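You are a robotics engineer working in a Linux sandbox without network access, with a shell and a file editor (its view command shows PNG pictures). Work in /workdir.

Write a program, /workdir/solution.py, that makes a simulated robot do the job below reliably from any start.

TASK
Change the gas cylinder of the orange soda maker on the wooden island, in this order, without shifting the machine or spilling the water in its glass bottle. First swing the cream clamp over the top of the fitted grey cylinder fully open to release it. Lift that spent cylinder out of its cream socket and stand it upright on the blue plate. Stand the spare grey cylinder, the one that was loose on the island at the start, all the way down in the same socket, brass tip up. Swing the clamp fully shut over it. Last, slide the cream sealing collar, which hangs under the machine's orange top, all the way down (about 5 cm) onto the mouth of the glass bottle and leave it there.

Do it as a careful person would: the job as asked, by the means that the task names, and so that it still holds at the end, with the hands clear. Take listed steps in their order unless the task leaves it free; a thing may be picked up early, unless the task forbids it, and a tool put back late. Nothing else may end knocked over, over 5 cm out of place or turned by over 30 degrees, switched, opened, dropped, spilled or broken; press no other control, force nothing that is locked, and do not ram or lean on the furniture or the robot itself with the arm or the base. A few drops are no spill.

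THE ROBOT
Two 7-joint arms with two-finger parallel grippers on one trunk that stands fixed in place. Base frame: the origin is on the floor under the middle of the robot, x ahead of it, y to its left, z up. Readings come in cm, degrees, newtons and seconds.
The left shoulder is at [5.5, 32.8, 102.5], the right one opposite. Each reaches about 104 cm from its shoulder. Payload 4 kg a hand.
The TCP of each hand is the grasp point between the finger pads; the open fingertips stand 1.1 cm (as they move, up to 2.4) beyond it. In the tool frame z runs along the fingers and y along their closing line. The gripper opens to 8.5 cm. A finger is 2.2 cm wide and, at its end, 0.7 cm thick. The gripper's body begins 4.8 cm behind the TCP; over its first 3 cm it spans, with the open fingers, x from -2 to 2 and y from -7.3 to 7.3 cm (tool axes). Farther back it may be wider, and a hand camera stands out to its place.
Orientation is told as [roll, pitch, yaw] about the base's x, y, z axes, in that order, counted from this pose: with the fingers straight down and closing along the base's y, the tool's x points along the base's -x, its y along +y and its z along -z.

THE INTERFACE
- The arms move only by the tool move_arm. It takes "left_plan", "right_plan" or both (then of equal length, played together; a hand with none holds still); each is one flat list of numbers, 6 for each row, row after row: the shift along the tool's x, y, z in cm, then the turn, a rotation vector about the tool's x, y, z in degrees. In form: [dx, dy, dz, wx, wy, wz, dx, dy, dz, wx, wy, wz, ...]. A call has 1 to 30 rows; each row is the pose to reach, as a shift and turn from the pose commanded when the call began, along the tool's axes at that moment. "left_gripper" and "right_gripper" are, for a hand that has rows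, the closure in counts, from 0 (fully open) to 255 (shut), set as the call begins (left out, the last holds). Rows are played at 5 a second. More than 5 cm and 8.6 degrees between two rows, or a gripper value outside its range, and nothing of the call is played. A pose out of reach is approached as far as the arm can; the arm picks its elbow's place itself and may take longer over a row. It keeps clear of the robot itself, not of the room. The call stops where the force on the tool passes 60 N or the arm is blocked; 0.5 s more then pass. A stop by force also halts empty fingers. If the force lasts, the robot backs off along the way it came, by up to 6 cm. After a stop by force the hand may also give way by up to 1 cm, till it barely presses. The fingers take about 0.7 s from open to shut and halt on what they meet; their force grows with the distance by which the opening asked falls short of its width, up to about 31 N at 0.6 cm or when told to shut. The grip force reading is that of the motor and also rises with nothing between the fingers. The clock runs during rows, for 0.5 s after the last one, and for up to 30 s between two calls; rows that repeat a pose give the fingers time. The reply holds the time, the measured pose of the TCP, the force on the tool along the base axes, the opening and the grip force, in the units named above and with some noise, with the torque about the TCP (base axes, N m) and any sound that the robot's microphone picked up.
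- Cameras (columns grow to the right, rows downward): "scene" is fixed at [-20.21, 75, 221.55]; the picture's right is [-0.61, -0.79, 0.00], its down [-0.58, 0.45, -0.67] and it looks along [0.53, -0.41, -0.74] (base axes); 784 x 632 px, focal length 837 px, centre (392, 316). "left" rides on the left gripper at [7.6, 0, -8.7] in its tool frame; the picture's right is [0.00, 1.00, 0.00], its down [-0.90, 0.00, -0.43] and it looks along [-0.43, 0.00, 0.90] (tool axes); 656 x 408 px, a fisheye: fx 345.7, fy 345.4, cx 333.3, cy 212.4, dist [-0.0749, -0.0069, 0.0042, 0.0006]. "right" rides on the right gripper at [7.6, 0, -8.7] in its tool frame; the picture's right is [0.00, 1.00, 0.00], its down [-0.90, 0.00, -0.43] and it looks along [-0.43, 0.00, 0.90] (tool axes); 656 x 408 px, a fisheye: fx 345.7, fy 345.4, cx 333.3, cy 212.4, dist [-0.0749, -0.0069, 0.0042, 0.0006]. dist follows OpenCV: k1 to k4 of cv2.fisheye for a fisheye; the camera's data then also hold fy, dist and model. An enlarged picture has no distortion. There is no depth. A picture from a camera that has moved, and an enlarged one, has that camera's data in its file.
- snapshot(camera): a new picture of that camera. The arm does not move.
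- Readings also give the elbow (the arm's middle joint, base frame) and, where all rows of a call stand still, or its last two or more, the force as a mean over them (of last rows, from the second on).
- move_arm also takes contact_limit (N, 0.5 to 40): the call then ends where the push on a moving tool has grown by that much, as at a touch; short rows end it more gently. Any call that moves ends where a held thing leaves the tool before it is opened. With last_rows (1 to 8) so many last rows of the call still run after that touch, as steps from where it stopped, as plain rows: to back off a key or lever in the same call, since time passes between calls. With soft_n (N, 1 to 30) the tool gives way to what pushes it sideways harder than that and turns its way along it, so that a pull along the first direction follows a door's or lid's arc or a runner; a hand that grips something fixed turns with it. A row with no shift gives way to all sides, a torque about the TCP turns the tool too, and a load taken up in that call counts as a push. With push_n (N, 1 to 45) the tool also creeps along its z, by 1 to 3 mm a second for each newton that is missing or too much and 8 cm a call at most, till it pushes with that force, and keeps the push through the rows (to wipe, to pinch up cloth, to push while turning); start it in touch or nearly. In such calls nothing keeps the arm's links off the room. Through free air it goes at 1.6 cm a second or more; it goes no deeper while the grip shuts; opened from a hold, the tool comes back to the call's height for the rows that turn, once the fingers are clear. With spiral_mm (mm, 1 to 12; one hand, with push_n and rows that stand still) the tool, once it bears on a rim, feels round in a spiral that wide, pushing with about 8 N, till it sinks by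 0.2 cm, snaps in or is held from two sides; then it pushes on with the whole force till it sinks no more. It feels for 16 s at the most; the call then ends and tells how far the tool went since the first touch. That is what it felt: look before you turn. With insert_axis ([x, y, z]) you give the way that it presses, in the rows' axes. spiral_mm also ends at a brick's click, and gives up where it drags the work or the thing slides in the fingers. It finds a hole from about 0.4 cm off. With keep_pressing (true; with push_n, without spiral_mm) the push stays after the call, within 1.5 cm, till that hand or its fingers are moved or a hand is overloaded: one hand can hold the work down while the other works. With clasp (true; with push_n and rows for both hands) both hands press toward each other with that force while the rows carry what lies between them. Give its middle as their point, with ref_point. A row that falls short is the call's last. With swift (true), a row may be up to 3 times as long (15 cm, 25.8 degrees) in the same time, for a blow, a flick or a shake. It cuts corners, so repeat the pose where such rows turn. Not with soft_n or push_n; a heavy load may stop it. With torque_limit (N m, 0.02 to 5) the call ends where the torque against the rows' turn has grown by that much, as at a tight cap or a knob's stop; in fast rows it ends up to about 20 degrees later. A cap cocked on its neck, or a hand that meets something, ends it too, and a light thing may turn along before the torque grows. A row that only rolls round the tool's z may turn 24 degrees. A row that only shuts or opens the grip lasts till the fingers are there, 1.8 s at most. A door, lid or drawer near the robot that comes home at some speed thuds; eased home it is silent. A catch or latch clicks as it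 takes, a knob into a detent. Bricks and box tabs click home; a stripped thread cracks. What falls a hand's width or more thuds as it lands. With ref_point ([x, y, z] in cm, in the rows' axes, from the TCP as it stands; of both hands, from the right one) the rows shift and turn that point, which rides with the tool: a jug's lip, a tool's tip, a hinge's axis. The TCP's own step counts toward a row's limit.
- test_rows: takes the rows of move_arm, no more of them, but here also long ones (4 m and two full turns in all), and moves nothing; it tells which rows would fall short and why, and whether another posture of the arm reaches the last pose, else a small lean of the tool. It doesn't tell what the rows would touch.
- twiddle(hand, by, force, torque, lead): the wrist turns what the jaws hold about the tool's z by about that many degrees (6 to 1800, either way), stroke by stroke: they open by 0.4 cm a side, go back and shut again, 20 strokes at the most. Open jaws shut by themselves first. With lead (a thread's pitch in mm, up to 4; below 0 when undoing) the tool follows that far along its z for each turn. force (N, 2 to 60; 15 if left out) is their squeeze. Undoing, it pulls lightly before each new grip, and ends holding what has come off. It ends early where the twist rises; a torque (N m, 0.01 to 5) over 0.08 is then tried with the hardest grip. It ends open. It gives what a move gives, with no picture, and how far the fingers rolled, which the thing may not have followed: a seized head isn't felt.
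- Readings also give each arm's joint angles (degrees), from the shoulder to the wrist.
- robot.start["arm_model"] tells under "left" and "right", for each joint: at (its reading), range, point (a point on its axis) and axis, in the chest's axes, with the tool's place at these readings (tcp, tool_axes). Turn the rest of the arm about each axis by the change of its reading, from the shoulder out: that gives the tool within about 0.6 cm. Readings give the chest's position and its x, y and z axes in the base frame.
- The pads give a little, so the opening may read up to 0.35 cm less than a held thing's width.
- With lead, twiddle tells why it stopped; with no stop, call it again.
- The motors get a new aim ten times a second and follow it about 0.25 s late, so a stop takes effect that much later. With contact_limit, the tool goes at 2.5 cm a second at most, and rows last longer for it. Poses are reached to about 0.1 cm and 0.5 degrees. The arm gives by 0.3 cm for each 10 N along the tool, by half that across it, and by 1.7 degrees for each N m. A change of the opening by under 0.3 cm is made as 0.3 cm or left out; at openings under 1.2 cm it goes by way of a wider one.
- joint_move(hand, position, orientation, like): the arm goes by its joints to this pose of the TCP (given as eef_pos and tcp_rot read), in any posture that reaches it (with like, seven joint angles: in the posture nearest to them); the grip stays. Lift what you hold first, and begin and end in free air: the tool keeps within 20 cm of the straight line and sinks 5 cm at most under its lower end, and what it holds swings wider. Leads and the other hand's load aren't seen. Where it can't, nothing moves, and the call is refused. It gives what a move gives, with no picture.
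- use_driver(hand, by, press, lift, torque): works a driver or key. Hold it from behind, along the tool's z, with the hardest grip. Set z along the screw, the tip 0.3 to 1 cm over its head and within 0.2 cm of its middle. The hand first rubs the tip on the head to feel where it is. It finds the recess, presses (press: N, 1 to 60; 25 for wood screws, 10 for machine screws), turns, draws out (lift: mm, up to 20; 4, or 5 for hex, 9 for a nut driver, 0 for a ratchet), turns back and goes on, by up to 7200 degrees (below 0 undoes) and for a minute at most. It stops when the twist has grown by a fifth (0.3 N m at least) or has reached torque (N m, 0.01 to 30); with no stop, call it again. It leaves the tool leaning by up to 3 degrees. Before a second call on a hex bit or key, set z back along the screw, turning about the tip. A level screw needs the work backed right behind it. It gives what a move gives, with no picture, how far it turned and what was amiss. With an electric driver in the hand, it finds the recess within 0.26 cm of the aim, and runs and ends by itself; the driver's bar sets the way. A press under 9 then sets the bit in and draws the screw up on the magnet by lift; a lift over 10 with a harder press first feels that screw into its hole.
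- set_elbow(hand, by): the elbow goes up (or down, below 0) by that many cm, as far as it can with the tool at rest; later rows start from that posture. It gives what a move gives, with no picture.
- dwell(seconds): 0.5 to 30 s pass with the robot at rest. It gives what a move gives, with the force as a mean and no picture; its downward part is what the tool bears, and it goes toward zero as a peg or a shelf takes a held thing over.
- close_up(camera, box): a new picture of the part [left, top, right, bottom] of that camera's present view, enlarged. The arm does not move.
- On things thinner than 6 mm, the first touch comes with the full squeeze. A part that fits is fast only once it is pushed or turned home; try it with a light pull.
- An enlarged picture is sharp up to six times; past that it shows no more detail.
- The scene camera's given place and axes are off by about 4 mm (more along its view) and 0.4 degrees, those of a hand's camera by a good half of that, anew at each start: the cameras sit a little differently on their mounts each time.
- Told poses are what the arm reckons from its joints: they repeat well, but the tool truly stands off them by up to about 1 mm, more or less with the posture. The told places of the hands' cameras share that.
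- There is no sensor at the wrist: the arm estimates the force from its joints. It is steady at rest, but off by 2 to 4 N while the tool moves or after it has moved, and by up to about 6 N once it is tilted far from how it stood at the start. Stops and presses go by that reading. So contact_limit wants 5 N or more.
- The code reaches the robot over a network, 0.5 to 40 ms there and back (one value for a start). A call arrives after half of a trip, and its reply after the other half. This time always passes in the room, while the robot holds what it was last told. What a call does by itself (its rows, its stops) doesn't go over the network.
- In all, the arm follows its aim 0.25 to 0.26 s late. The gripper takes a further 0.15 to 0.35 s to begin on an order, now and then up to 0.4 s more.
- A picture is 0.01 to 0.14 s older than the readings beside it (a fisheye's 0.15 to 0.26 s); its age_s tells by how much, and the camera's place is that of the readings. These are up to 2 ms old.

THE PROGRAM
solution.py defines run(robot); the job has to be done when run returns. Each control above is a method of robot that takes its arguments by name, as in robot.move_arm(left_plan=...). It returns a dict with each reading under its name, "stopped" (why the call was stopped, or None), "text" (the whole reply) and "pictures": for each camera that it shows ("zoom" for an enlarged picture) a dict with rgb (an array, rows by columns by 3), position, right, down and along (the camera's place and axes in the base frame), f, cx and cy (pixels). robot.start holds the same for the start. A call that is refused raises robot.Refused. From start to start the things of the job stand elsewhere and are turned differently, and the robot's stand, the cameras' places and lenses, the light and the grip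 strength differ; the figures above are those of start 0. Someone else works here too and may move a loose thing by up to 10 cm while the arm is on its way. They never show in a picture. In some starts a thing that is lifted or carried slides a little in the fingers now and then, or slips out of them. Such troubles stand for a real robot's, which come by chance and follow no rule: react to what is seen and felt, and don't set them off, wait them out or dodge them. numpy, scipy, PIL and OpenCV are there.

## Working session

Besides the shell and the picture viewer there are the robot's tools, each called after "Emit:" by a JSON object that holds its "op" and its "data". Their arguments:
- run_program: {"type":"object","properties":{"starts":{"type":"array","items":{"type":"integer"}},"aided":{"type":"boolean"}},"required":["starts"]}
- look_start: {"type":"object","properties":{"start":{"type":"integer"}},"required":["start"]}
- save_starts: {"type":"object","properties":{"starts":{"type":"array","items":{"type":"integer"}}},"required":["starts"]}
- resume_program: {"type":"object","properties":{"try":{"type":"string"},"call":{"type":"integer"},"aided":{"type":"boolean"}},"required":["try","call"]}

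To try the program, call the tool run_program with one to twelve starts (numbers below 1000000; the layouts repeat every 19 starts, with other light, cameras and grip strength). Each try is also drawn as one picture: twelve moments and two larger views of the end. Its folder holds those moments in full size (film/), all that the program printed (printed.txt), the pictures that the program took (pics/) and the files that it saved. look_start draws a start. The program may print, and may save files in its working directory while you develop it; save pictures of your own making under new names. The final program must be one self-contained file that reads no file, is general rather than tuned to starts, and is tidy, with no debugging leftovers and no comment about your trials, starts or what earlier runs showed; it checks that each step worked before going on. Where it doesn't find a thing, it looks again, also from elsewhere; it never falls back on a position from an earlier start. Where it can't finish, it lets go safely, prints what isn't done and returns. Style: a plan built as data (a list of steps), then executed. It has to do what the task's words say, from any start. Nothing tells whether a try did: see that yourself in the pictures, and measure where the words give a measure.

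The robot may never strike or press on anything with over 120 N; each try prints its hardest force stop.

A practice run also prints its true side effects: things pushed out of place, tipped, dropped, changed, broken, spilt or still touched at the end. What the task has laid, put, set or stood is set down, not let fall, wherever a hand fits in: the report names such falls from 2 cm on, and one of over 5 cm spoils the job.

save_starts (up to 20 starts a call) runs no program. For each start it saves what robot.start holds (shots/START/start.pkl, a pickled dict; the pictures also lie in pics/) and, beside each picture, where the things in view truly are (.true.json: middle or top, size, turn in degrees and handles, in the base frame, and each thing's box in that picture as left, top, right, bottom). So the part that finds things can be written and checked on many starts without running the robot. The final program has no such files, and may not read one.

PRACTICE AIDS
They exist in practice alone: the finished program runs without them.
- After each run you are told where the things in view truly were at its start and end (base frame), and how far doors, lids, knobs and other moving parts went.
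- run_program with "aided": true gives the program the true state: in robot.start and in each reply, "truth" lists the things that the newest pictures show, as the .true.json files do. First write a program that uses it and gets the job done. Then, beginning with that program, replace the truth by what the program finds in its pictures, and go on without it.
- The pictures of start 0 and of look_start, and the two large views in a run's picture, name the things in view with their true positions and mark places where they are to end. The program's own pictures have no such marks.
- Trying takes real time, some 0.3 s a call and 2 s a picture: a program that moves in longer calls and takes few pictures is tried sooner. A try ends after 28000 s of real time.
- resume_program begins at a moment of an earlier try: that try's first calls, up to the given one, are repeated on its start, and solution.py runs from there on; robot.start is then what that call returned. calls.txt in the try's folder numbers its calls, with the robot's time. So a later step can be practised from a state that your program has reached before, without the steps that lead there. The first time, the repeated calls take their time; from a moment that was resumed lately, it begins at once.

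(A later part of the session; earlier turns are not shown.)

```bash
cd /workdir && cat src/h_world.py src/i_carry.py src/j_steps.py
```

```text
# ---------------------------------------------------------------- knowing the scene

REST = (44.0, 40.0, 141.0, -10.0, 35.0)     # x, y, z, yaw and pitch of a hand that is out of the way
VIEWPOINTS = [(38.0, 52.0, 141.0, 15.0, 55.0), (52.0, 22.0, 141.0, -20.0, 45.0),
              (62.0, 50.0, 141.0, -25.0, 50.0), (28.0, 58.0, 141.0, 45.0, 50.0)]
UNSEEN = prism((85.0, 0.0), 0.0, WORKTOP + 35.0, half=(57.0, 150.0))    # where things may be, until all are found
NEAR, FAR = 16.0, 55.0                      # between these distances a hand's camera measures well
TITLES = {"machine": "soda maker", "plate": "blue plate", "spare": "spare cylinder", "spent": "spent cylinder"}


class World:
    """What is known of the things and the arms, and the means to look and to get about."""

    def __init__(self, robot):
        self.robot = robot
        self.hands = [Hand(robot, "left"), Hand(robot, "right")]
        self.things = {}
        self.grip = None                    # the hold on a cylinder, while one is in a hand
        self.island = np.zeros((0, 3))      # points of the island's top on which something has stood
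        self.scene_correction = np.zeros(3)

    @property
    def machine(self):
        return self.things["machine"]

    @property
    def surveyed(self):
        return len(self.things) == len(TITLES)

    @property
    def free_hands(self):
        return [hand for hand in self.hands if not (self.grip and self.grip.hand is hand)]

    def holds(self, name):
        return self.grip is not None and self.grip.name == name

    def other(self, hand):
        return self.hands[hand is self.hands[0]]

    def others(self, name):
        return [thing for key, thing in self.things.items() if key != name]

    def obstacles(self, without=()):
        """The things as obstacles, leaving out the named things and parts of the machine."""
        return [shape for name, thing in self.things.items() if name not in without
                for shape in thing.obstacles(without)]

    def update(self, name, thing):
        """Record where a standing thing is; a cylinder in the socket goes along with the machine."""
        if name == "machine":
            fitted = [key for key in self.things if self.in_socket(key) and not self.holds(key)]
            self.things.update(dict.fromkeys(fitted, thing.fitted))
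        self.things[name] = thing

    def note(self, name, thing):
        """Record a thing at a new place, which also shows that the island's top reaches that far."""
        self.update(name, thing)
        footprint = (thing.point([(x, y, 0.0) for x in (-4.7, 18.8) for y in (-7.0, 7.0)]) if name == "machine"
                     else thing.place + (9.0 if name == "plate" else 5.0) * AROUND)
        self.island = np.vstack([self.island, footprint])

    def stands(self, name, height):
        return abs(self.things[name].z - self.machine.z - height) < 0.7

    def in_socket(self, name):
        return self.stands(name, SOCKET_FLOOR) and self.things[name].distance(self.machine.place) < 3.0

    def on_plate(self, name):
        return self.stands(name, PLATE_FLOOR) and self.things[name].distance(self.things["plate"].place) < 3.5

    def supported(self, name):
        """Whether a cylinder stands with its whole foot in the socket, on the plate or on the bare island."""
        foot = np.r_[self.things[name].place[:2], self.machine.z + 1.0, CYLINDER_RADIUS]
        on_island = self.stands(name, 0.0) and distances(foot[None], self.obstacles((name,)))[0] > 0.0
        return on_island or self.on_plate(name) or self.in_socket(name)

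    def space(self, hand, without=(), other_at_rest=True):
        other = self.other(hand)
        return Space(hand.model, self.obstacles(without) + [UNSEEN] * (not self.surveyed),
                     other.model.spheres(other.viewpoint(*REST), OPEN_GAP) if other_at_rest else other.spheres)

    def travel(self, hand, goal):
        """Take an empty hand to a posture, looking again on the way wherever it nears a thing."""
        hand.withdraw()
        stops = self.space(hand, other_at_rest=False).route(hand.posture, goal, hand.gap)
        for first, second in zip(stops, stops[1:]):
            for joints in np.linspace(first, second, int(joint_distance(first, second) / 22.0) + 2)[1:]:
                if self.surveyed and distances(hand.model.spheres(joints, hand.gap), self.obstacles()).min() < 12.0:
                    self.look(hand)
                hand.swing_to(joints)

    def resting(self, hand):
        return joint_distance(hand.joints, hand.viewpoint(*REST)) < 10.0

    def rest(self, hand):
        if not self.resting(hand):
            self.travel(hand, hand.viewpoint(*REST))

    def go_to_work(self, hand, posture):
        self.rest(self.other(hand))
        self.travel(hand, posture)

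    def picture(self, hand=None):
        """A new picture from a hand's camera, or else from the scene camera."""
        if hand:
            hand.pause()
        camera = hand.side if hand else "scene"
        return Picture(self.robot.snapshot(camera=camera)["pictures"][camera],
                       np.vstack([each.spheres for each in self.hands]), 0.0 if hand else self.scene_correction)

    def find(self, name, pictures, reach=14.0):
        """Fit a known thing where it was, or else at a place nearby that the pictures bear out much better."""
        thing, others = self.things[name], self.others(name)
        found = sighting(pictures, thing, thing.DOUBT, others)
        if found or self.in_socket(name):
            return found
        middle = thing.point((10.2, 0.0, 0.0)) if name == "machine" else thing.place
        found = seek(pictures, thing, middle[:2, None] + [-reach, reach], others)
        if found and found.contradicts(thing):
            new, old = (sum(fit(picture, guess, thing.DOUBT, others).merit for picture in pictures)
                        for guess in (found.thing, thing))
            return found if new > old + thing.LEAST_HITS else None
        return found

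    def look(self, hand, needed=None, own=None):
        """Check the standing things in new pictures; the needed one has to be seen."""
        pictures, changes = [own or self.picture(hand), self.picture()], []
        for name in list(self.things):
            if self.holds(name) or (self.in_socket(name) and name != needed):
                continue
            found = self.find(name, pictures)
            if not found and name == needed:
                found = self.find(name, [self.picture(self.other(hand))])
            if not found and name == needed:
                found = self.search(name, self.things[name])
                self.rest(self.other(hand))
                if hand in self.free_hands:
                    changes.append(f"the {TITLES[name]} had to be sought from elsewhere")
            thing = self.things[name]
            if found and found.contradicts(thing):
                changes.append(f"the {TITLES[name]} stands elsewhere now")
                self.note(name, replace(found.thing, z=thing.z))
            elif found and NEAR < found.distance < FAR and (found.exact or name == needed):
                self.update(name, replace(found.thing, z=thing.z))
        if changes:
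            raise Changed(" and ".join(changes))

    def search(self, name, kind, pictures=()):
        """Find a thing anywhere on the island, taking the free hands to new viewpoints until it is seen."""
        pictures = list(pictures)
        for viewpoint in [None] * bool(pictures) + [REST] + VIEWPOINTS:
            if viewpoint:
                for hand in self.free_hands:
                    with suppress(Trouble):
                        self.travel(hand, hand.viewpoint(*viewpoint))
                pictures = pictures[-3:] + [self.picture()] + [self.picture(hand) for hand in self.free_hands]
            found = name in self.things and self.find(name, pictures)
            found = found or seek(pictures, kind, WORK_AREA, self.others(name))
            if found:
                return found
        raise Trouble(f"the {TITLES[name]} is nowhere to be seen")

    def align_scene_camera(self, picture):
        """Correct the scene camera's place, so that it sees the machine where the hands do."""
        found = fit(picture, self.machine, {"x": 1.5, "y": 1.5, "yaw": 0.5}, self.others("machine"))
        if found.convincing:
            self.scene_correction = self.scene_correction + self.machine.place - found.thing.place
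            picture.eye += self.machine.place - found.thing.place


# ---------------------------------------------------------------- holding a cylinder

@dataclass(frozen=True)
class Hold:
    """How a cylinder lies between the pads of a hand."""
    hand: Hand
    height: float       # of the pads over its foot
    tilt: float         # about the pads' closing line
    depth: float        # of its axis beyond the TCP
    aside: float = 0.0  # of its axis along the closing line

    LEAST_HITS = 40
    DOUBT = {"height": 0.4, "depth": 0.05, "aside": 0.1}
    DOUBT_AFTER_SLIP = {"height": 0.5, "depth": 0.8, "aside": 0.1, "tilt": 4.0}

    @property
    def axis(self):
        return turn((0, 1, 0), self.tilt)[:, 0]

    @property
    def foot(self):
        return np.array([0.0, self.aside, self.depth]) - self.height * self.axis

    @property
    def place(self):
        return self.hand.position + self.hand.axes @ self.foot

    @property
    def cylinder(self):
        return Cylinder(*self.place, *np.degrees(np.arcsin((self.hand.axes @ self.axis)[:2])))

    def parts(self):
        return self.cylinder.parts()

    def pose(self, foot, yaw, lean=0.0):
        """The tool pose that has the foot at the given place and the cylinder upright, or leaning to the right."""
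        axes = aim(yaw, roll=lean) @ turn((0, 1, 0), -self.tilt)
        return foot - axes @ self.foot, axes


class Grip:
    """Follows a cylinder from the moment it is gripped, by comparing how it looks with how it looked."""

    def __init__(self, world, hand, name, swivel):
        self.world, self.hand, self.name, self.swivel = world, hand, name, swivel
        up, foot = UP @ hand.axes, (world.things[name].place - hand.position) @ hand.axes
        pad = foot - foot[0] / up[0] * up
        self.hold = Hold(hand, -foot[0], -np.degrees(np.arcsin(up[2])), pad[2])
        self.seen = fit(world.picture(hand), self.hold, {"height": 0.3, "depth": 0.2, "aside": 0.3}).thing
        self.unloaded = hand.force[2]

    @property
    def bearing(self):
        """Whether the hand carries the cylinder's weight."""
        return self.hand.force[2] < self.unloaded - 0.5 * CYLINDER_WEIGHT

    @property
    def empty(self):
        return self.hand.gap < 1.0

    @property
    def sound(self):
        """Whether the cylinder still lies well enough in the hand for exact work."""
        hold = self.hold
        return not self.empty and hold.height < HIGHEST_GRIP and abs(hold.tilt) < 3.0 and abs(hold.depth) < 0.9

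    def see(self, picture):
        """The cylinder as it was, or else as slid down or shifted in any way, if that fits much better."""
        best = fit(picture, self.seen, Hold.DOUBT)
        for depths, doubt in (((0.0,), Hold.DOUBT), ((-1.5, 0.0, 1.5), Hold.DOUBT_AFTER_SLIP)):
            if not best.exact:
                fits = [fit(picture, moved(self.seen, ("height", "depth"), change), doubt)
                        for change in itertools.product(np.arange(-1.0, 8.0), depths)]
                best = max([best] + [found for found in fits if found.merit > best.merit + Hold.LEAST_HITS],
                           key=lambda found: found.merit)
        return best

    def adjust(self, name, change):
        self.hold, self.seen = (moved(hold, [name], [change]) for hold in (self.hold, self.seen))

    def check(self, hanging=False):
        """Take up any clear shift of the cylinder in the hand; returns the hand's picture.

        One that ought to be hanging, but is neither felt nor seen, is taken to have sunk to the island.
        """
        picture = self.world.picture(self.hand)
        found = self.see(picture)
        if found.convincing:
            for name, least in (("height", 0.12), ("depth", 0.3), ("tilt", 1.5)):
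                change = getattr(found.thing, name) - getattr(self.seen, name)
                self.adjust(name, change * (abs(change) > least))
        elif hanging and not self.bearing:
            self.adjust("height", self.hold.place[2] - self.world.machine.z)
        self.world.things[self.name] = self.hold.cylinder
        return picture

    def take_lower(self):
        """Slide the loosened fingers down a cylinder that has sunk onto something, and grip it again."""
        hand, before = self.hand, self.hand.position[2]
        hand.set_fingers(LOOSE)
        hand.shift((GRIP_HEIGHT - self.hold.height) * hand.axes @ self.hold.axis, 0.4, contact_limit=8.0)
        hand.set_fingers(SHUT)
        self.adjust("height", hand.position[2] - before)
        self.check()

    def room(self, foot, lean):
        """Least room around the arm and the cylinder's upper part, if it were held that way."""
        position, axes = self.hold.pose(foot, self.hand.yaw, lean)
        space = self.world.space(self.hand, (self.name,))
        load = np.c_[foot + LOAD[1:, 2:3] * (axes @ self.hold.axis), LOAD[1:, 3]]
        return min(space.clearance(self.hand.model.posture(position, axes, self.swivel), self.hand.gap) - 1.0,
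                   distances(load, space.obstacles).min())

    def go(self, foot, step, lean=0.0, **limits):
        """Take the cylinder's foot to a place; False if the hand was stopped."""
        return self.hand.move([self.hold.pose(foot, self.hand.yaw, lean)] * 2, step, **limits)

    def lift(self, height):
        """Raise the foot to a height, and off what it rests on; the arm gives way, so this may take a few moves."""
        foot = self.hold.place
        foot[2] = max(height, foot[2] if self.bearing else foot[2] + 1.0)
        for _ in range(4):
            if self.hold.place[2] > foot[2] - 0.3 or not self.go(foot, 0.4):
                break


# ---------------------------------------------------------------- moving a cylinder

ENTRY_LEAN = 8.0
WALL_TORQUE = 0.4       # N m at the hand, when the foot bears lightly on the socket's wall


def way_for(world, name, goals):
    way = plan_transfer(world, name, goals)
    if not way.chart:
        raise Changed(f"there is no free way for the {TITLES[name]}")
    return way


def pick_up(world, name, way):
    hand, yaw = way.chart.hand, way.yaws[0]
    world.go_to_work(hand, way.chart.postures(world.things[name].place, yaw, STAND_OFF))
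    hand.set_fingers(OPEN)
    for back in (5.5, 0.0):
        world.look(hand, name)
        hand.advance(*grasp_pose(world.things[name].place, yaw, back))
    world.look(hand, name)
    hand.set_fingers(SHUT)
    if abs(hand.gap - 2 * CYLINDER_RADIUS) > 0.5:
        hand.set_fingers(OPEN)
        raise Changed(f"the fingers did not close on the {TITLES[name]}")
    world.grip = Grip(world, hand, name, way.chart.swivel)


def keep_watch(world, needed=None):
    """Make sure that the cylinder hangs in the hand and that the other things stand as known."""
    grip = world.grip
    stopped = grip.hand.stopped
    world.look(grip.hand, needed, grip.check(hanging=True))
    if stopped or not grip.bearing:
        raise Changed(f"the {TITLES[grip.name]} slipped or touched something")


def carry(world, way):
    """Take the held cylinder along a way, in short stretches with a look after each."""
    grip, hand = world.grip, world.grip.hand
    world.rest(world.other(hand))
    grip.lift(way.feet[0, 2])
    keep_watch(world)
    effort = np.cumsum(np.linalg.norm(np.diff(np.c_[way.feet, way.yaws / 3.0], axis=0), axis=1))
    for piece in np.split(np.arange(1, len(way.feet)), np.searchsorted(effort, np.arange(9.0, effort[-1] - 2.0, 9.0))):
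        hand.hold_elbow(grip.swivel)
        hand.move(map(grip.hold.pose, way.feet[piece], way.yaws[piece]), 0.9, contact_limit=7.0)
        keep_watch(world)


def lower(world, foot):
    """Lower the held cylinder until it touches; True if it then stands as deep as the given place."""
    grip, hand = world.grip, world.grip.hand
    for _ in range(3):
        if grip.bearing and grip.hold.place[2] > foot[2] + 0.4:
            grip.go(foot - 0.7 * UP, 0.2, contact_limit=6.0)
    grip.check()
    if grip.hold.place[2] > foot[2] + 0.7:
        return False
    while grip.bearing and grip.hold.place[2] > foot[2] - SOCKET_LIP and not hand.stopped:
        hand.move([(hand.position - 0.1 * UP, hand.axes)] * 3)
    grip.check()
    if not grip.bearing and grip.hold.place[2] < foot[2]:
        grip.adjust("height", grip.hold.place[2] - foot[2])
    return not grip.bearing


def tip_in(grip, foot):
    """Bring the held cylinder's foot from the socket's rim into the socket; True if it went in.

    The socket has less play than the cameras can judge. So the cylinder leans until the low edge of its
    foot dips in, that edge slides up to the wall, which centres it, and there the cylinder is righted.
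    """
    hand = grip.hand
    lean = max((-ENTRY_LEAN, ENTRY_LEAN), key=lambda lean: grip.room(foot, lean))
    low_side = np.sign(lean) * aim(hand.yaw)[:, 1]
    grip.go(foot - low_side + 1.1 * UP, 0.4, lean)
    free = hand.torque
    grip.go(foot - low_side - 0.6 * UP, 0.15, lean, contact_limit=5.0)
    for step in [1.0] + [0.2] * 6:
        hand.shift(step * low_side, 0.15)
        if (hand.torque - free) @ np.cross(UP, low_side) > WALL_TORQUE:
            break
    grip.go(grip.hold.place - 0.6 * UP, 0.4)
    return grip.bearing and hand.shift(-0.4 * (low_side + UP), 0.2)


def let_go(world):
    """Open the fingers round a cylinder that stands, draw back, and see that it does stand."""
    grip, hand = world.grip, world.grip.hand
    if grip.hold.cylinder.lean > 1.5:
        grip.go(grip.hold.place, 0.2, contact_limit=8.0)
    world.note(grip.name, Cylinder(*grip.hold.place))
    hand.set_fingers(OPEN)
    world.grip, hand.inserted = None, STAND_OFF
    hand.withdraw()
    world.look(hand, grip.name)


def set_down(world, foot):
    if not lower(world, foot):
        raise Changed(f"the {TITLES[world.grip.name]} does not stand")
    let_go(world)


def put_aside(world):
    """Stand the held cylinder on the nearest safe place."""
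    grip = world.grip
    grip.check()
    if grip.empty or (not grip.bearing and world.supported(grip.name)):
        return let_go(world)
    if not grip.bearing and grip.hold.height > HIGHEST_GRIP:
        grip.take_lower()
    way = way_for(world, grip.name, CarryMap(world, grip.hand, grip.swivel, (grip.name,)).free_places())
    carry(world, way)
    set_down(world, way.goal)


def fetch(world, name, goals):
    """Bring a cylinder to above one of the goals, gripping it anew if it has slipped; returns that goal."""
    grip = world.grip
    if grip and (grip.name != name or not grip.sound or (not grip.bearing and world.supported(name))):
        put_aside(world)
    if not world.grip:
        pick_up(world, name, way_for(world, name, goals))
    way = way_for(world, name, goals)
    carry(world, way)
    if way.final:
        return way.goal
    set_down(world, way.goal)
    return fetch(world, name, goals)


# ---------------------------------------------------------------- the steps

def survey(world):
    for hand in world.hands:
        if hand.position[2] < WORKTOP + 35.0:
            hand.move([(hand.position + 20.0 * UP, turn((0, 1, 0), -38.0) @ hand.axes)], 3.0)
    for hand in world.hands:
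        world.rest(hand)
    pictures = [world.picture()] + [world.picture(hand) for hand in world.hands]
    world.note("machine", world.search("machine", Machine(), pictures).thing)
    world.things["spent"] = world.machine.fitted
    world.align_scene_camera(pictures[0])
    for name, kind in (("plate", Plate()), ("spare", Cylinder())):
        world.note(name, world.search(name, kind, pictures).thing)


def reach_for(world, part, stroke, slants, rolls=(0,)):
    """Bring the shut fingers of the better-placed hand up to a part; returns the hand and the stroke's poses."""
    plans = [(*plan_push(world.space(hand, (part,)), hand.posture, world.machine, stroke, slants, rolls), hand)
             for hand in world.hands]
    merit, axes, posture, hand = max(plans, key=lambda plan: plan[0])
    if not np.isfinite(merit):
        raise Trouble(f"no arm has room to push the {part}")
    hand.withdraw()
    hand.set_fingers(SHUT)
    world.go_to_work(hand, posture)
    for index in (1, 3):
        world.look(hand, "machine")
        path = stick_path(world.machine, stroke, axes)
        hand.advance(path[index], axes)
    return hand, [(position, axes) for position in path[4:-3]]


def measure(world, hand, part, values, doubt):
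    """Draw the hand back and see where the clamp or the collar now is."""
    hand.withdraw()
    for viewer in (hand, None, world.other(hand)):
        machine = gauge(world.picture(viewer), world.machine, part, values, doubt, world.others("machine"))
        if machine:
            world.things["machine"] = replace(world.machine, **{part: getattr(machine, part)})
            return
    raise Changed(f"the {part} cannot be seen")


def measure_clamp(world, hand):
    measure(world, hand, "clamp", np.linspace(0.0, CLAMP_OPEN, 5), 8.0)


def open_clamp(world):
    """Push the clamp up to just short of its stop; if it stayed short of that, push gently on by what is missing."""
    start, end = world.machine.clamp, CLAMP_OPEN - 3.0
    if start > 75.0:
        end += min(end - start, 8.0)
    hand, poses = reach_for(world, "clamp", clamp_stroke(start, end), range(-40, 41, 10))
    hand.move(poses, 0.5, contact_limit=40.0 if start < 20.0 else 7.0)
    measure_clamp(world, hand)


def make_room(world, goals):
    """Stand the spare cylinder elsewhere if it is in the way of the spent one."""
    hindered = np.inf if world.holds("spare") else plan_transfer(world, "spent", goals).cost
    if hindered < EASY_WAY:
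        return
    way = plan_transfer(world, "spent", goals, ("spare",))
    if way.cost + 2.0 * EXTRA_GRIP < hindered:
        postures = np.vstack([way.chart.postures(way.feet, way.yaws, back) for back in (0.0, STAND_OFF)])
        swept = way.chart.hand.model.spheres(postures, OPEN_GAP)[:, :-1]
        places = way.chart.free_places()
        room = np.array([distances(swept, Cylinder(*place).obstacles()).min() for place in places])
        set_down(world, fetch(world, "spare", places[room > min(4.0, room.max() - 0.5)]))


def remove_spent(world):
    def on_plate():
        plate = world.things["plate"]
        return np.array([plate.x, plate.y, world.machine.z + PLATE_FLOOR])

    if world.in_socket("spent") and not world.holds("spent"):
        make_room(world, on_plate()[None])
    fetch(world, "spent", on_plate()[None])
    keep_watch(world, "plate")
    world.grip.go(on_plate() + 1.2 * UP, 0.5, contact_limit=7.0)
    set_down(world, on_plate())


def insert_spare(world):
    fetch(world, "spare", world.machine.fitted.place[None])
    grip = world.grip
    for ahead in (0.0, 0.5, -0.5, 1.0, -1.0):
        keep_watch(world, "machine")
        rim = world.machine.point((0.0, 0.0, SOCKET_LIP))
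        if tip_in(grip, rim + ahead * heading(grip.hand.yaw)):
            if lower(world, np.r_[grip.hold.place[:2], world.machine.fitted.z]):
                return let_go(world)
        grip.check()
        grip.lift(rim[2] + 0.8)
    put_aside(world)
    raise Changed("the cylinder did not go into the socket")


def shut_clamp(world):
    hand, poses = reach_for(world, "clamp", clamp_stroke(world.machine.clamp, 5.0), range(-40, 41, 10))
    clicks = hand.clicks
    if hand.move(poses[:-1], 0.5, contact_limit=30.0):
        hand.press_home(clicks, 2.5)
    hand.rise(1.8)
    measure_clamp(world, hand)


def lower_collar(world):
    stroke = collar_stroke(world.machine.collar, COLLAR_TRAVEL - 0.6)
    hand, poses = reach_for(world, "handle", stroke, range(-10, 91, 10), (0, -45, 45, -90, 90))
    clicks = hand.clicks
    hand.shift((poses[-2][0] - hand.position) * UP, 0.4)
    hand.press_home(clicks, 3.0)
    hand.rise(1.8)
    measure(world, hand, "collar", np.linspace(0.0, COLLAR_TRAVEL, 4), 0.6)


def clear_hands(world):
    for hand in world.hands:
        world.rest(hand)
    world.look(world.hands[0])


# ---------------------------------------------------------------- the plan

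@dataclass(frozen=True)
class Step:
    title: str
    act: Callable       # makes one attempt
    done: Callable      # judges by what was last seen and felt


ATTEMPTS = 10
PLAN = [
    Step("find the soda maker, the plate and the spare cylinder", survey,
         lambda world: world.surveyed),
    Step("swing the clamp open", open_clamp,
         lambda world: world.machine.clamp > CLAMP_OPEN - 6.0),
    Step("stand the spent cylinder on the plate", remove_spent,
         lambda world: not world.grip and world.on_plate("spent")),
    Step("stand the spare cylinder in the socket", insert_spare,
         lambda world: not world.grip and world.in_socket("spare")),
    Step("swing the clamp shut", shut_clamp,
         lambda world: world.machine.clamp < 2.0),
    Step("slide the collar down onto the bottle", lower_collar,
         lambda world: world.machine.collar > COLLAR_TRAVEL - 0.4),
    Step("take the hands clear", clear_hands,
         lambda world: all(map(world.resting, world.hands))),
]


def execute(world, step):
    for _ in range(ATTEMPTS):
        if step.done(world):
            return
        try:
            step.act(world)
        except Changed as change:
            print(f"Trying again to {step.title}: {change}.")
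    if not step.done(world):
        raise Trouble(f"{ATTEMPTS} attempts failed")


def give_up(world):
    """Set down what is held and take the hands away from the things."""
    for step in (Step("set the cylinder down", put_aside, lambda world: not world.grip), PLAN[-1]):
        try:
            execute(world, step)
        except Exception as trouble:
            print(f"Could not {step.title}: {trouble}.")
            return


def run(robot):
    world = World(robot)
    for index, step in enumerate(PLAN):
        try:
            execute(world, step)
        except Exception as trouble:
            print(f"Stopping: {trouble}.")
            give_up(world)
            print("Not done: " + "; ".join(step.title for step in PLAN[index:]) + ".")
            return
        print(f"Done: {step.title}.")
```

```bash
cd /workdir && cat src/c_vision.py src/d_find.py
```

```text
# ---------------------------------------------------------------- pictures

class Picture:
    """One camera picture, with the robot's own shape as spheres that may hide things."""

    def __init__(self, data, spheres, correction=0.0):
        self.eye = np.array(data["position"], float) + correction
        self.axes = np.array([data["right"], data["down"], data["along"]], float)
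        self.focal = np.array([data["f"], data.get("fy", data["f"])], float)
        self.centre = np.array([data["cx"], data["cy"]], float) - 0.5
        self.lens = data["dist"] if data.get("model") == "fisheye" else None
        self.colour = cv2.GaussianBlur(np.log(data["rgb"].astype(np.float32) + 12.0), (0, 0), 0.8)
        self.size = np.array(self.colour.shape[1::-1])
        clear_of_eye = np.linalg.norm(spheres[:, :3] - self.eye, axis=1) > spheres[:, 3] + 1.0
        self.spheres = spheres[clear_of_eye] + [0.0, 0.0, 0.0, 0.55]

    def project(self, points):
        seen = (points - self.eye) @ self.axes.T
        if self.lens is None:
            scale = 1.0 / np.maximum(seen[..., 2], 1e-3)
        else:
            off = np.maximum(np.hypot(seen[..., 0], seen[..., 1]), 1e-9)
            angle = np.minimum(np.arctan2(off, seen[..., 2]), 1.5)
            scale = angle * np.polyval([*self.lens[::-1], 1.0], angle ** 2) / off
        return self.centre + self.focal * seen[..., :2] * scale[..., None]

    def sample(self, pixels):
        """Logarithms of red, green and blue at an array of pixel positions."""
        flat = pixels.reshape(-1, 2).astype(np.float32)
        padded = np.pad(flat, ((0, 1024 - len(flat) % 1024), (0, 0))).reshape(-1, 1024, 2)
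        colours = cv2.remap(self.colour, padded, None, cv2.INTER_LINEAR, borderMode=cv2.BORDER_REPLICATE)
        return colours.reshape(-1, 3)[:len(flat)].reshape(*pixels.shape[:-1], 3)

    def shows(self, points, parts=()):
        """Whether each point lies in the picture with neither the robot nor parts before it."""
        pixels = self.project(points)
        visible = np.all((pixels > 3) & (pixels < self.size - 4), axis=-1)
        if self.lens is not None:
            visible &= np.linalg.norm(pixels - self.centre, axis=-1) < 0.49 * self.size[0]
        offsets = self.spheres[:, :3] - self.eye
        depth = unit(points - self.eye) @ offsets.T
        grazed = (offsets ** 2).sum(axis=1) - depth ** 2 < self.spheres[:, 3] ** 2
        nearer = (depth > 0) & (depth < np.linalg.norm(points - self.eye, axis=-1)[..., None])
        visible &= ~(grazed & nearer).any(axis=-1)
        for solid, axes, origin in parts:
            visible[visible] = ~solid.hides((self.eye - origin) @ axes, (points[visible] - origin) @ axes)
        return visible

    def covered(self, parts):
        """Mask of the pixels that show the robot or the given parts."""
        mask = np.zeros(self.colour.shape[:2], np.uint8)
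        loops = [solid.outline((self.eye - origin) @ axes, 0.5)[0] @ axes.T + origin for solid, axes, origin in parts]
        circle = heading(np.arange(0, 360, 20))[:, :2]
        for sphere in self.spheres:
            ray = unit(sphere[:3] - self.eye)
            right = unit(np.cross(ray, [0.01, 0.02, 1.0]))
            if ray @ self.axes[2] > 0.3:
                loops.append(sphere[:3] + sphere[3] * circle @ np.array([right, np.cross(ray, right)]))
        for loop in loops:
            cv2.fillPoly(mask, [np.clip(self.project(loop), -5000, 5000).astype(np.int32)], 1)
        if self.lens is not None:
            rows, columns = np.indices(mask.shape)
            mask[np.hypot(columns - self.centre[0], rows - self.centre[1]) > 0.49 * self.size[0]] = 1
        return np.pad(mask, 1, constant_values=1).astype(bool)

    def probe(self, points, covered):
        """Colours at the points, and whether each one is in plain view."""
        pixels = self.project(points)
        cell = np.clip(np.rint(pixels) + 1, 0, self.size + 1).astype(int)
        return self.sample(pixels), ~covered[cell[..., 1], cell[..., 0]]


def pinkness(colour):
    """High on the orange machine; near zero on wood, cream, grey and blue."""
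    return colour @ np.array([1.0, -1.6, 0.6], np.float32)


def blueness(colour):
    return colour[..., 2] - colour[..., 0]


def contrast(first, second):
    """Difference of two colours, in which a change of hue counts more than one of shade."""
    step = first - second
    shade = step.mean(axis=-1)
    return np.sqrt(shade ** 2 + 2.0 * ((step - shade[..., None]) ** 2).sum(axis=-1))


# ---------------------------------------------------------------- fitting outlines

class Outline:
    """The visible outline of a thing in one picture, and the edges that lie across it."""

    def __init__(self, picture, thing, others):
        self.picture = picture
        parts = thing.parts()
        spacing = max(0.15, 5.0 * np.linalg.norm(parts[0][2] + 15 * UP - picture.eye) / picture.focal[0])
        self.local, normals = [], []
        for index, (solid, axes, origin) in enumerate(parts):
            points, along = solid.outline((picture.eye - origin) @ axes, spacing)
            keep = picture.shows(points @ axes.T + origin, parts[:index] + parts[index + 1:] + others)
            points, along = points[keep], along[keep]
            self.local.append(points)
            normals.append(unit(picture.project((points + 0.02 * along) @ axes.T + origin)
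                                - picture.project(points @ axes.T + origin))[:, ::-1] * [1, -1])
        self.normals = np.vstack(normals)
        self.pixels = self.project(thing)

    def project(self, thing):
        return self.picture.project(np.vstack(
            [points @ axes.T + origin for points, (_, axes, origin) in zip(self.local, thing.parts())]))

    def shift(self, thing):
        """How far each point moves across the outline if the thing lies as given."""
        return ((self.project(thing) - self.pixels) * self.normals).sum(axis=1)

    def edges(self, reach):
        """Edge strength from -reach to reach pixels across the outline."""
        across = np.arange(-reach - 1, reach + 2)[None, :, None, None] * self.normals[:, None, None]
        beside = np.array([-2.0, 0.0, 2.0])[:, None] * (self.normals[:, ::-1] * [1, -1])[:, None, None]
        strip = self.picture.sample(self.pixels[:, None, None] + across + beside)
        line = strip.mean(axis=2)
        oblique = contrast(strip[:, 1:-1, 0], strip[:, 1:-1, 2]) / 2
        return np.maximum(contrast(line[:, 2:], line[:, :-2]) - oblique, 0.0)


@dataclass(frozen=True)
class Fit:
    thing: Thing
    hits: int           # points of the visible outline that lie on an edge
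    misses: int         # those that do not
    distance: float     # from the camera
    pixel: float        # width of a pixel at that distance

    @property
    def merit(self):
        return self.hits - self.misses

    @property
    def convincing(self):
        return self.hits >= self.thing.LEAST_HITS and self.hits > 1.4 * self.misses

    @property
    def exact(self):
        return self.convincing and self.hits > 2.8 * self.misses

    def contradicts(self, thing):
        """Whether it lies farther from a thing's known place than a view from that distance can be wrong."""
        return self.thing.distance(thing.place) > 1.4 + 8.0 * self.pixel


def moved(thing, names, steps):
    return replace(thing, **{name: getattr(thing, name) + step for name, step in zip(names, steps)})


def best_trials(edges, slopes, trials, blur, total):
    """The trial steps that bring most of the outline onto edges, the best first."""
    last = edges.shape[1] - 1
    ridge = (edges >= ndimage.maximum_filter1d(edges, 3, axis=1)) * edges / (edges + 0.2)
    gain = np.max([ridge[:, np.clip(np.arange(last + 1) + offset, 0, last)] * np.exp(-0.5 * (offset / blur) ** 2)
                   for offset in range(-int(2 * blur) - 1, int(2 * blur) + 2)], axis=0)
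    columns = np.clip(np.rint(trials @ slopes.T).astype(int) + last // 2, 0, last)
    merit = gain[np.arange(len(edges)), columns].mean(axis=1) - 0.004 * ((total + trials) ** 2).sum(axis=1)
    return trials[np.argsort(-merit)[:25]]


def fine_step(edges, slopes, total):
    """Robust least-squares step onto the nearest edges, and which points then lie on one."""
    rows, reach = np.arange(len(edges)), edges.shape[1] // 2
    ridge = (edges[:, 1:-1] >= edges[:, :-2]) & (edges[:, 1:-1] >= edges[:, 2:])
    peak = (ridge * edges[:, 1:-1] * np.exp(-0.5 * (np.arange(1 - reach, reach) / 2.5) ** 2)).argmax(axis=1) + 1
    before, top, after = (edges[rows, peak + offset] for offset in (-1, 0, 1))
    miss = peak - reach + np.clip((after - before) / np.maximum(2 * (2 * top - before - after), 1e-6), -1, 1)
    strong = ridge[rows, peak - 1] * top / (top + 0.1)
    step = np.zeros_like(total)
    for _ in range(5):
        weight = strong / (1.0 + (miss - slopes @ step) ** 2) / 2.0
        step = np.linalg.solve(slopes.T @ (weight[:, None] * slopes) + np.eye(len(total)),
                               slopes.T @ (weight * miss) - total)
    return step, (np.abs(miss - slopes @ step) < 1.5) & (strong > 0.4)


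def fit(picture, thing, doubt, others=()):
    """Move the thing, within the doubt given for each of its fields, onto the picture's edges."""
    names, scale = list(doubt), np.array(list(doubt.values()), float)
    others = [part for other in others for part in other.parts()]
    distance = np.linalg.norm(thing.place + 15.0 * UP - picture.eye)
    pixel, random = distance / picture.focal[0], np.random.default_rng(0)
    total, spread = np.zeros(len(names)), np.eye(len(names))
    for searching in [True] * 4 + [False] * 3:
        outline = Outline(picture, thing, others)
        if len(outline.pixels) < thing.LEAST_HITS:
            return Fit(thing, 0, 0, distance, pixel)
        slopes = np.column_stack([outline.shift(moved(thing, names, 0.02 * step)) / 0.02 for step in np.diag(scale)])
        if searching:
            sway = np.sqrt(((slopes @ spread) * slopes).sum(axis=1))
            trials = random.multivariate_normal(np.zeros(len(names)), spread, 2500)
            trials[0] = 0.0
            best = best_trials(outline.edges(int(np.clip(3.0 * np.percentile(sway, 90), 4, 90))),
                               slopes, trials, max(0.7, 0.15 * np.percentile(sway, 75)), total)
            step = best[0]
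            spread = (best - step).T @ (best - step) / len(best) + 0.04 * spread
        else:
            step, on_edge = fine_step(outline.edges(4), slopes, total)
        total += step
        thing = moved(thing, names, step * scale)
    return Fit(thing, int(on_edge.sum()), int((~on_edge).sum()), distance, pixel)


# ---------------------------------------------------------------- finding the things

AROUND = heading(np.arange(0.0, 360.0, 22.5))


def disc_score(picture, covered, places, height, inner, outer, feature, full):
    """How much of a ring round each place is higher in the feature than a wider ring."""
    inside, inside_seen = picture.probe(places[:, None] + height * UP + inner * AROUND, covered)
    outside, outside_seen = picture.probe(places[:, None] + height * UP + outer * AROUND, covered)
    step = np.clip((feature(inside) - feature(outside)) / full, -1.0, 1.0)
    return (step * (inside_seen & outside_seen)).mean(axis=1)


def machine_score(picture, covered, places):
    return disc_score(picture, covered, places, 32.0, 4.5, 12.0, pinkness, 0.3)


def plate_score(picture, covered, places):
    return disc_score(picture, covered, places, 1.5, 8.5, 12.5, blueness, 0.8)


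def cylinder_score(picture, covered, places):
    """How much the picture shows a grey column with a brass tip at each place."""
    aside = 4.6 * unit(np.cross(places - picture.eye, UP))[:, None]
    axis = places[:, None] + np.arange(3.0, 26.0, 2.0)[:, None] * UP
    (body, seen), (left, left_seen), (right, right_seen) = (
        picture.probe(axis + side * aside, covered) for side in (0, -1, 1))
    tip, tip_seen = picture.probe(places + 29.0 * UP, covered)
    grey = np.clip((blueness(body) - np.median(blueness(body)) - 0.25) / 0.25, -1.0, 1.0)
    edge = np.minimum(np.where(left_seen, contrast(body, left), 0.3), np.where(right_seen, contrast(body, right), 0.3))
    column = (np.minimum(grey, edge / 0.4 - 0.2) * seen).mean(axis=1)
    brass = np.clip((blueness(body[:, -1]) - blueness(tip)) / 0.4 - 1.0, -1.0, 1.0) * (tip_seen & seen[:, -1])
    return column + 0.4 * np.minimum(brass, 2.0 * grey[:, -1])


def likely_places(pictures, score, area, others):
    """The best few peaks of a score, summed over the pictures, within an area of the island's top."""
    xs, ys = (np.arange(low, high, 1.25) for low, high in area)
    places = np.stack(np.meshgrid(xs, ys, [WORKTOP]), axis=-1).reshape(-1, 3)
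    parts = [part for other in others for part in other.parts()]
    total = sum(ndimage.maximum_filter(score(picture, picture.covered(parts), places).reshape(len(ys), -1), 3)
                for picture in pictures)
    tall = [shape for other in others for shape in other.obstacles() if shape[-1] > WORKTOP + 3.0]
    if score is cylinder_score:
        total *= distances(np.c_[places + 2.0 * UP, 0.0 * places[:, 0]], tall).reshape(total.shape) > 2.0
    total = ndimage.gaussian_filter(total, 1.5)
    peaks = np.flatnonzero((total == ndimage.maximum_filter(total, 5)) & (total > 0.05))
    return places[peaks[np.argsort(-total.ravel()[peaks])[:5]]]


def machine_guesses(pictures, machine, top):
    """The machine with its orange top over the given place, in the turns that match the edges best."""
    def merit(guess):
        strength = np.concatenate([Outline(picture, guess, []).edges(5).max(axis=1) for picture in pictures])
        return -(strength / (strength + 0.3)).sum() / (len(strength) + 20)

    return sorted((replace(machine.at(top - 10.2 * heading(yaw)), yaw=yaw) for yaw in range(0, 360, 15)), key=merit)[:6]


def sighting(pictures, thing, doubt, others):
    """The convincing fit from the nearest camera, if there is one."""
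    for picture in sorted(pictures, key=lambda picture: np.linalg.norm(picture.eye - thing.place)):
        found = fit(picture, thing, doubt, others)
        if found.convincing:
            return found
    return None


def seek(pictures, thing, area, others):
    """Find a thing of the given kind anywhere within the area."""
    score = {Machine: machine_score, Plate: plate_score, Cylinder: cylinder_score}[type(thing)]
    for place in likely_places(pictures, score, area, others):
        if isinstance(thing, Machine):
            guesses, doubt = machine_guesses(pictures, thing, place), {"x": 2.0, "y": 2.0, "yaw": 8.0}
        else:
            guesses, doubt = [thing.at((*place[:2], thing.z))], {"x": 2.0, "y": 2.0}
        for guess in guesses:
            found = sighting(pictures, guess, doubt, others)
            if found:
                return found
    return None


def gauge(picture, machine, part, values, doubt, others):
    """The machine with its clamp or collar where the picture shows it, or None."""
    doubts = {"x": 0.2, "y": 0.2, "z": 0.2, "yaw": 0.3, part: doubt}
    fits = [fit(picture, replace(machine, **{part: value}), doubts, others) for value in values]
    best = max(fits, key=lambda found: found.merit)
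    return best.thing if best.convincing else None
```

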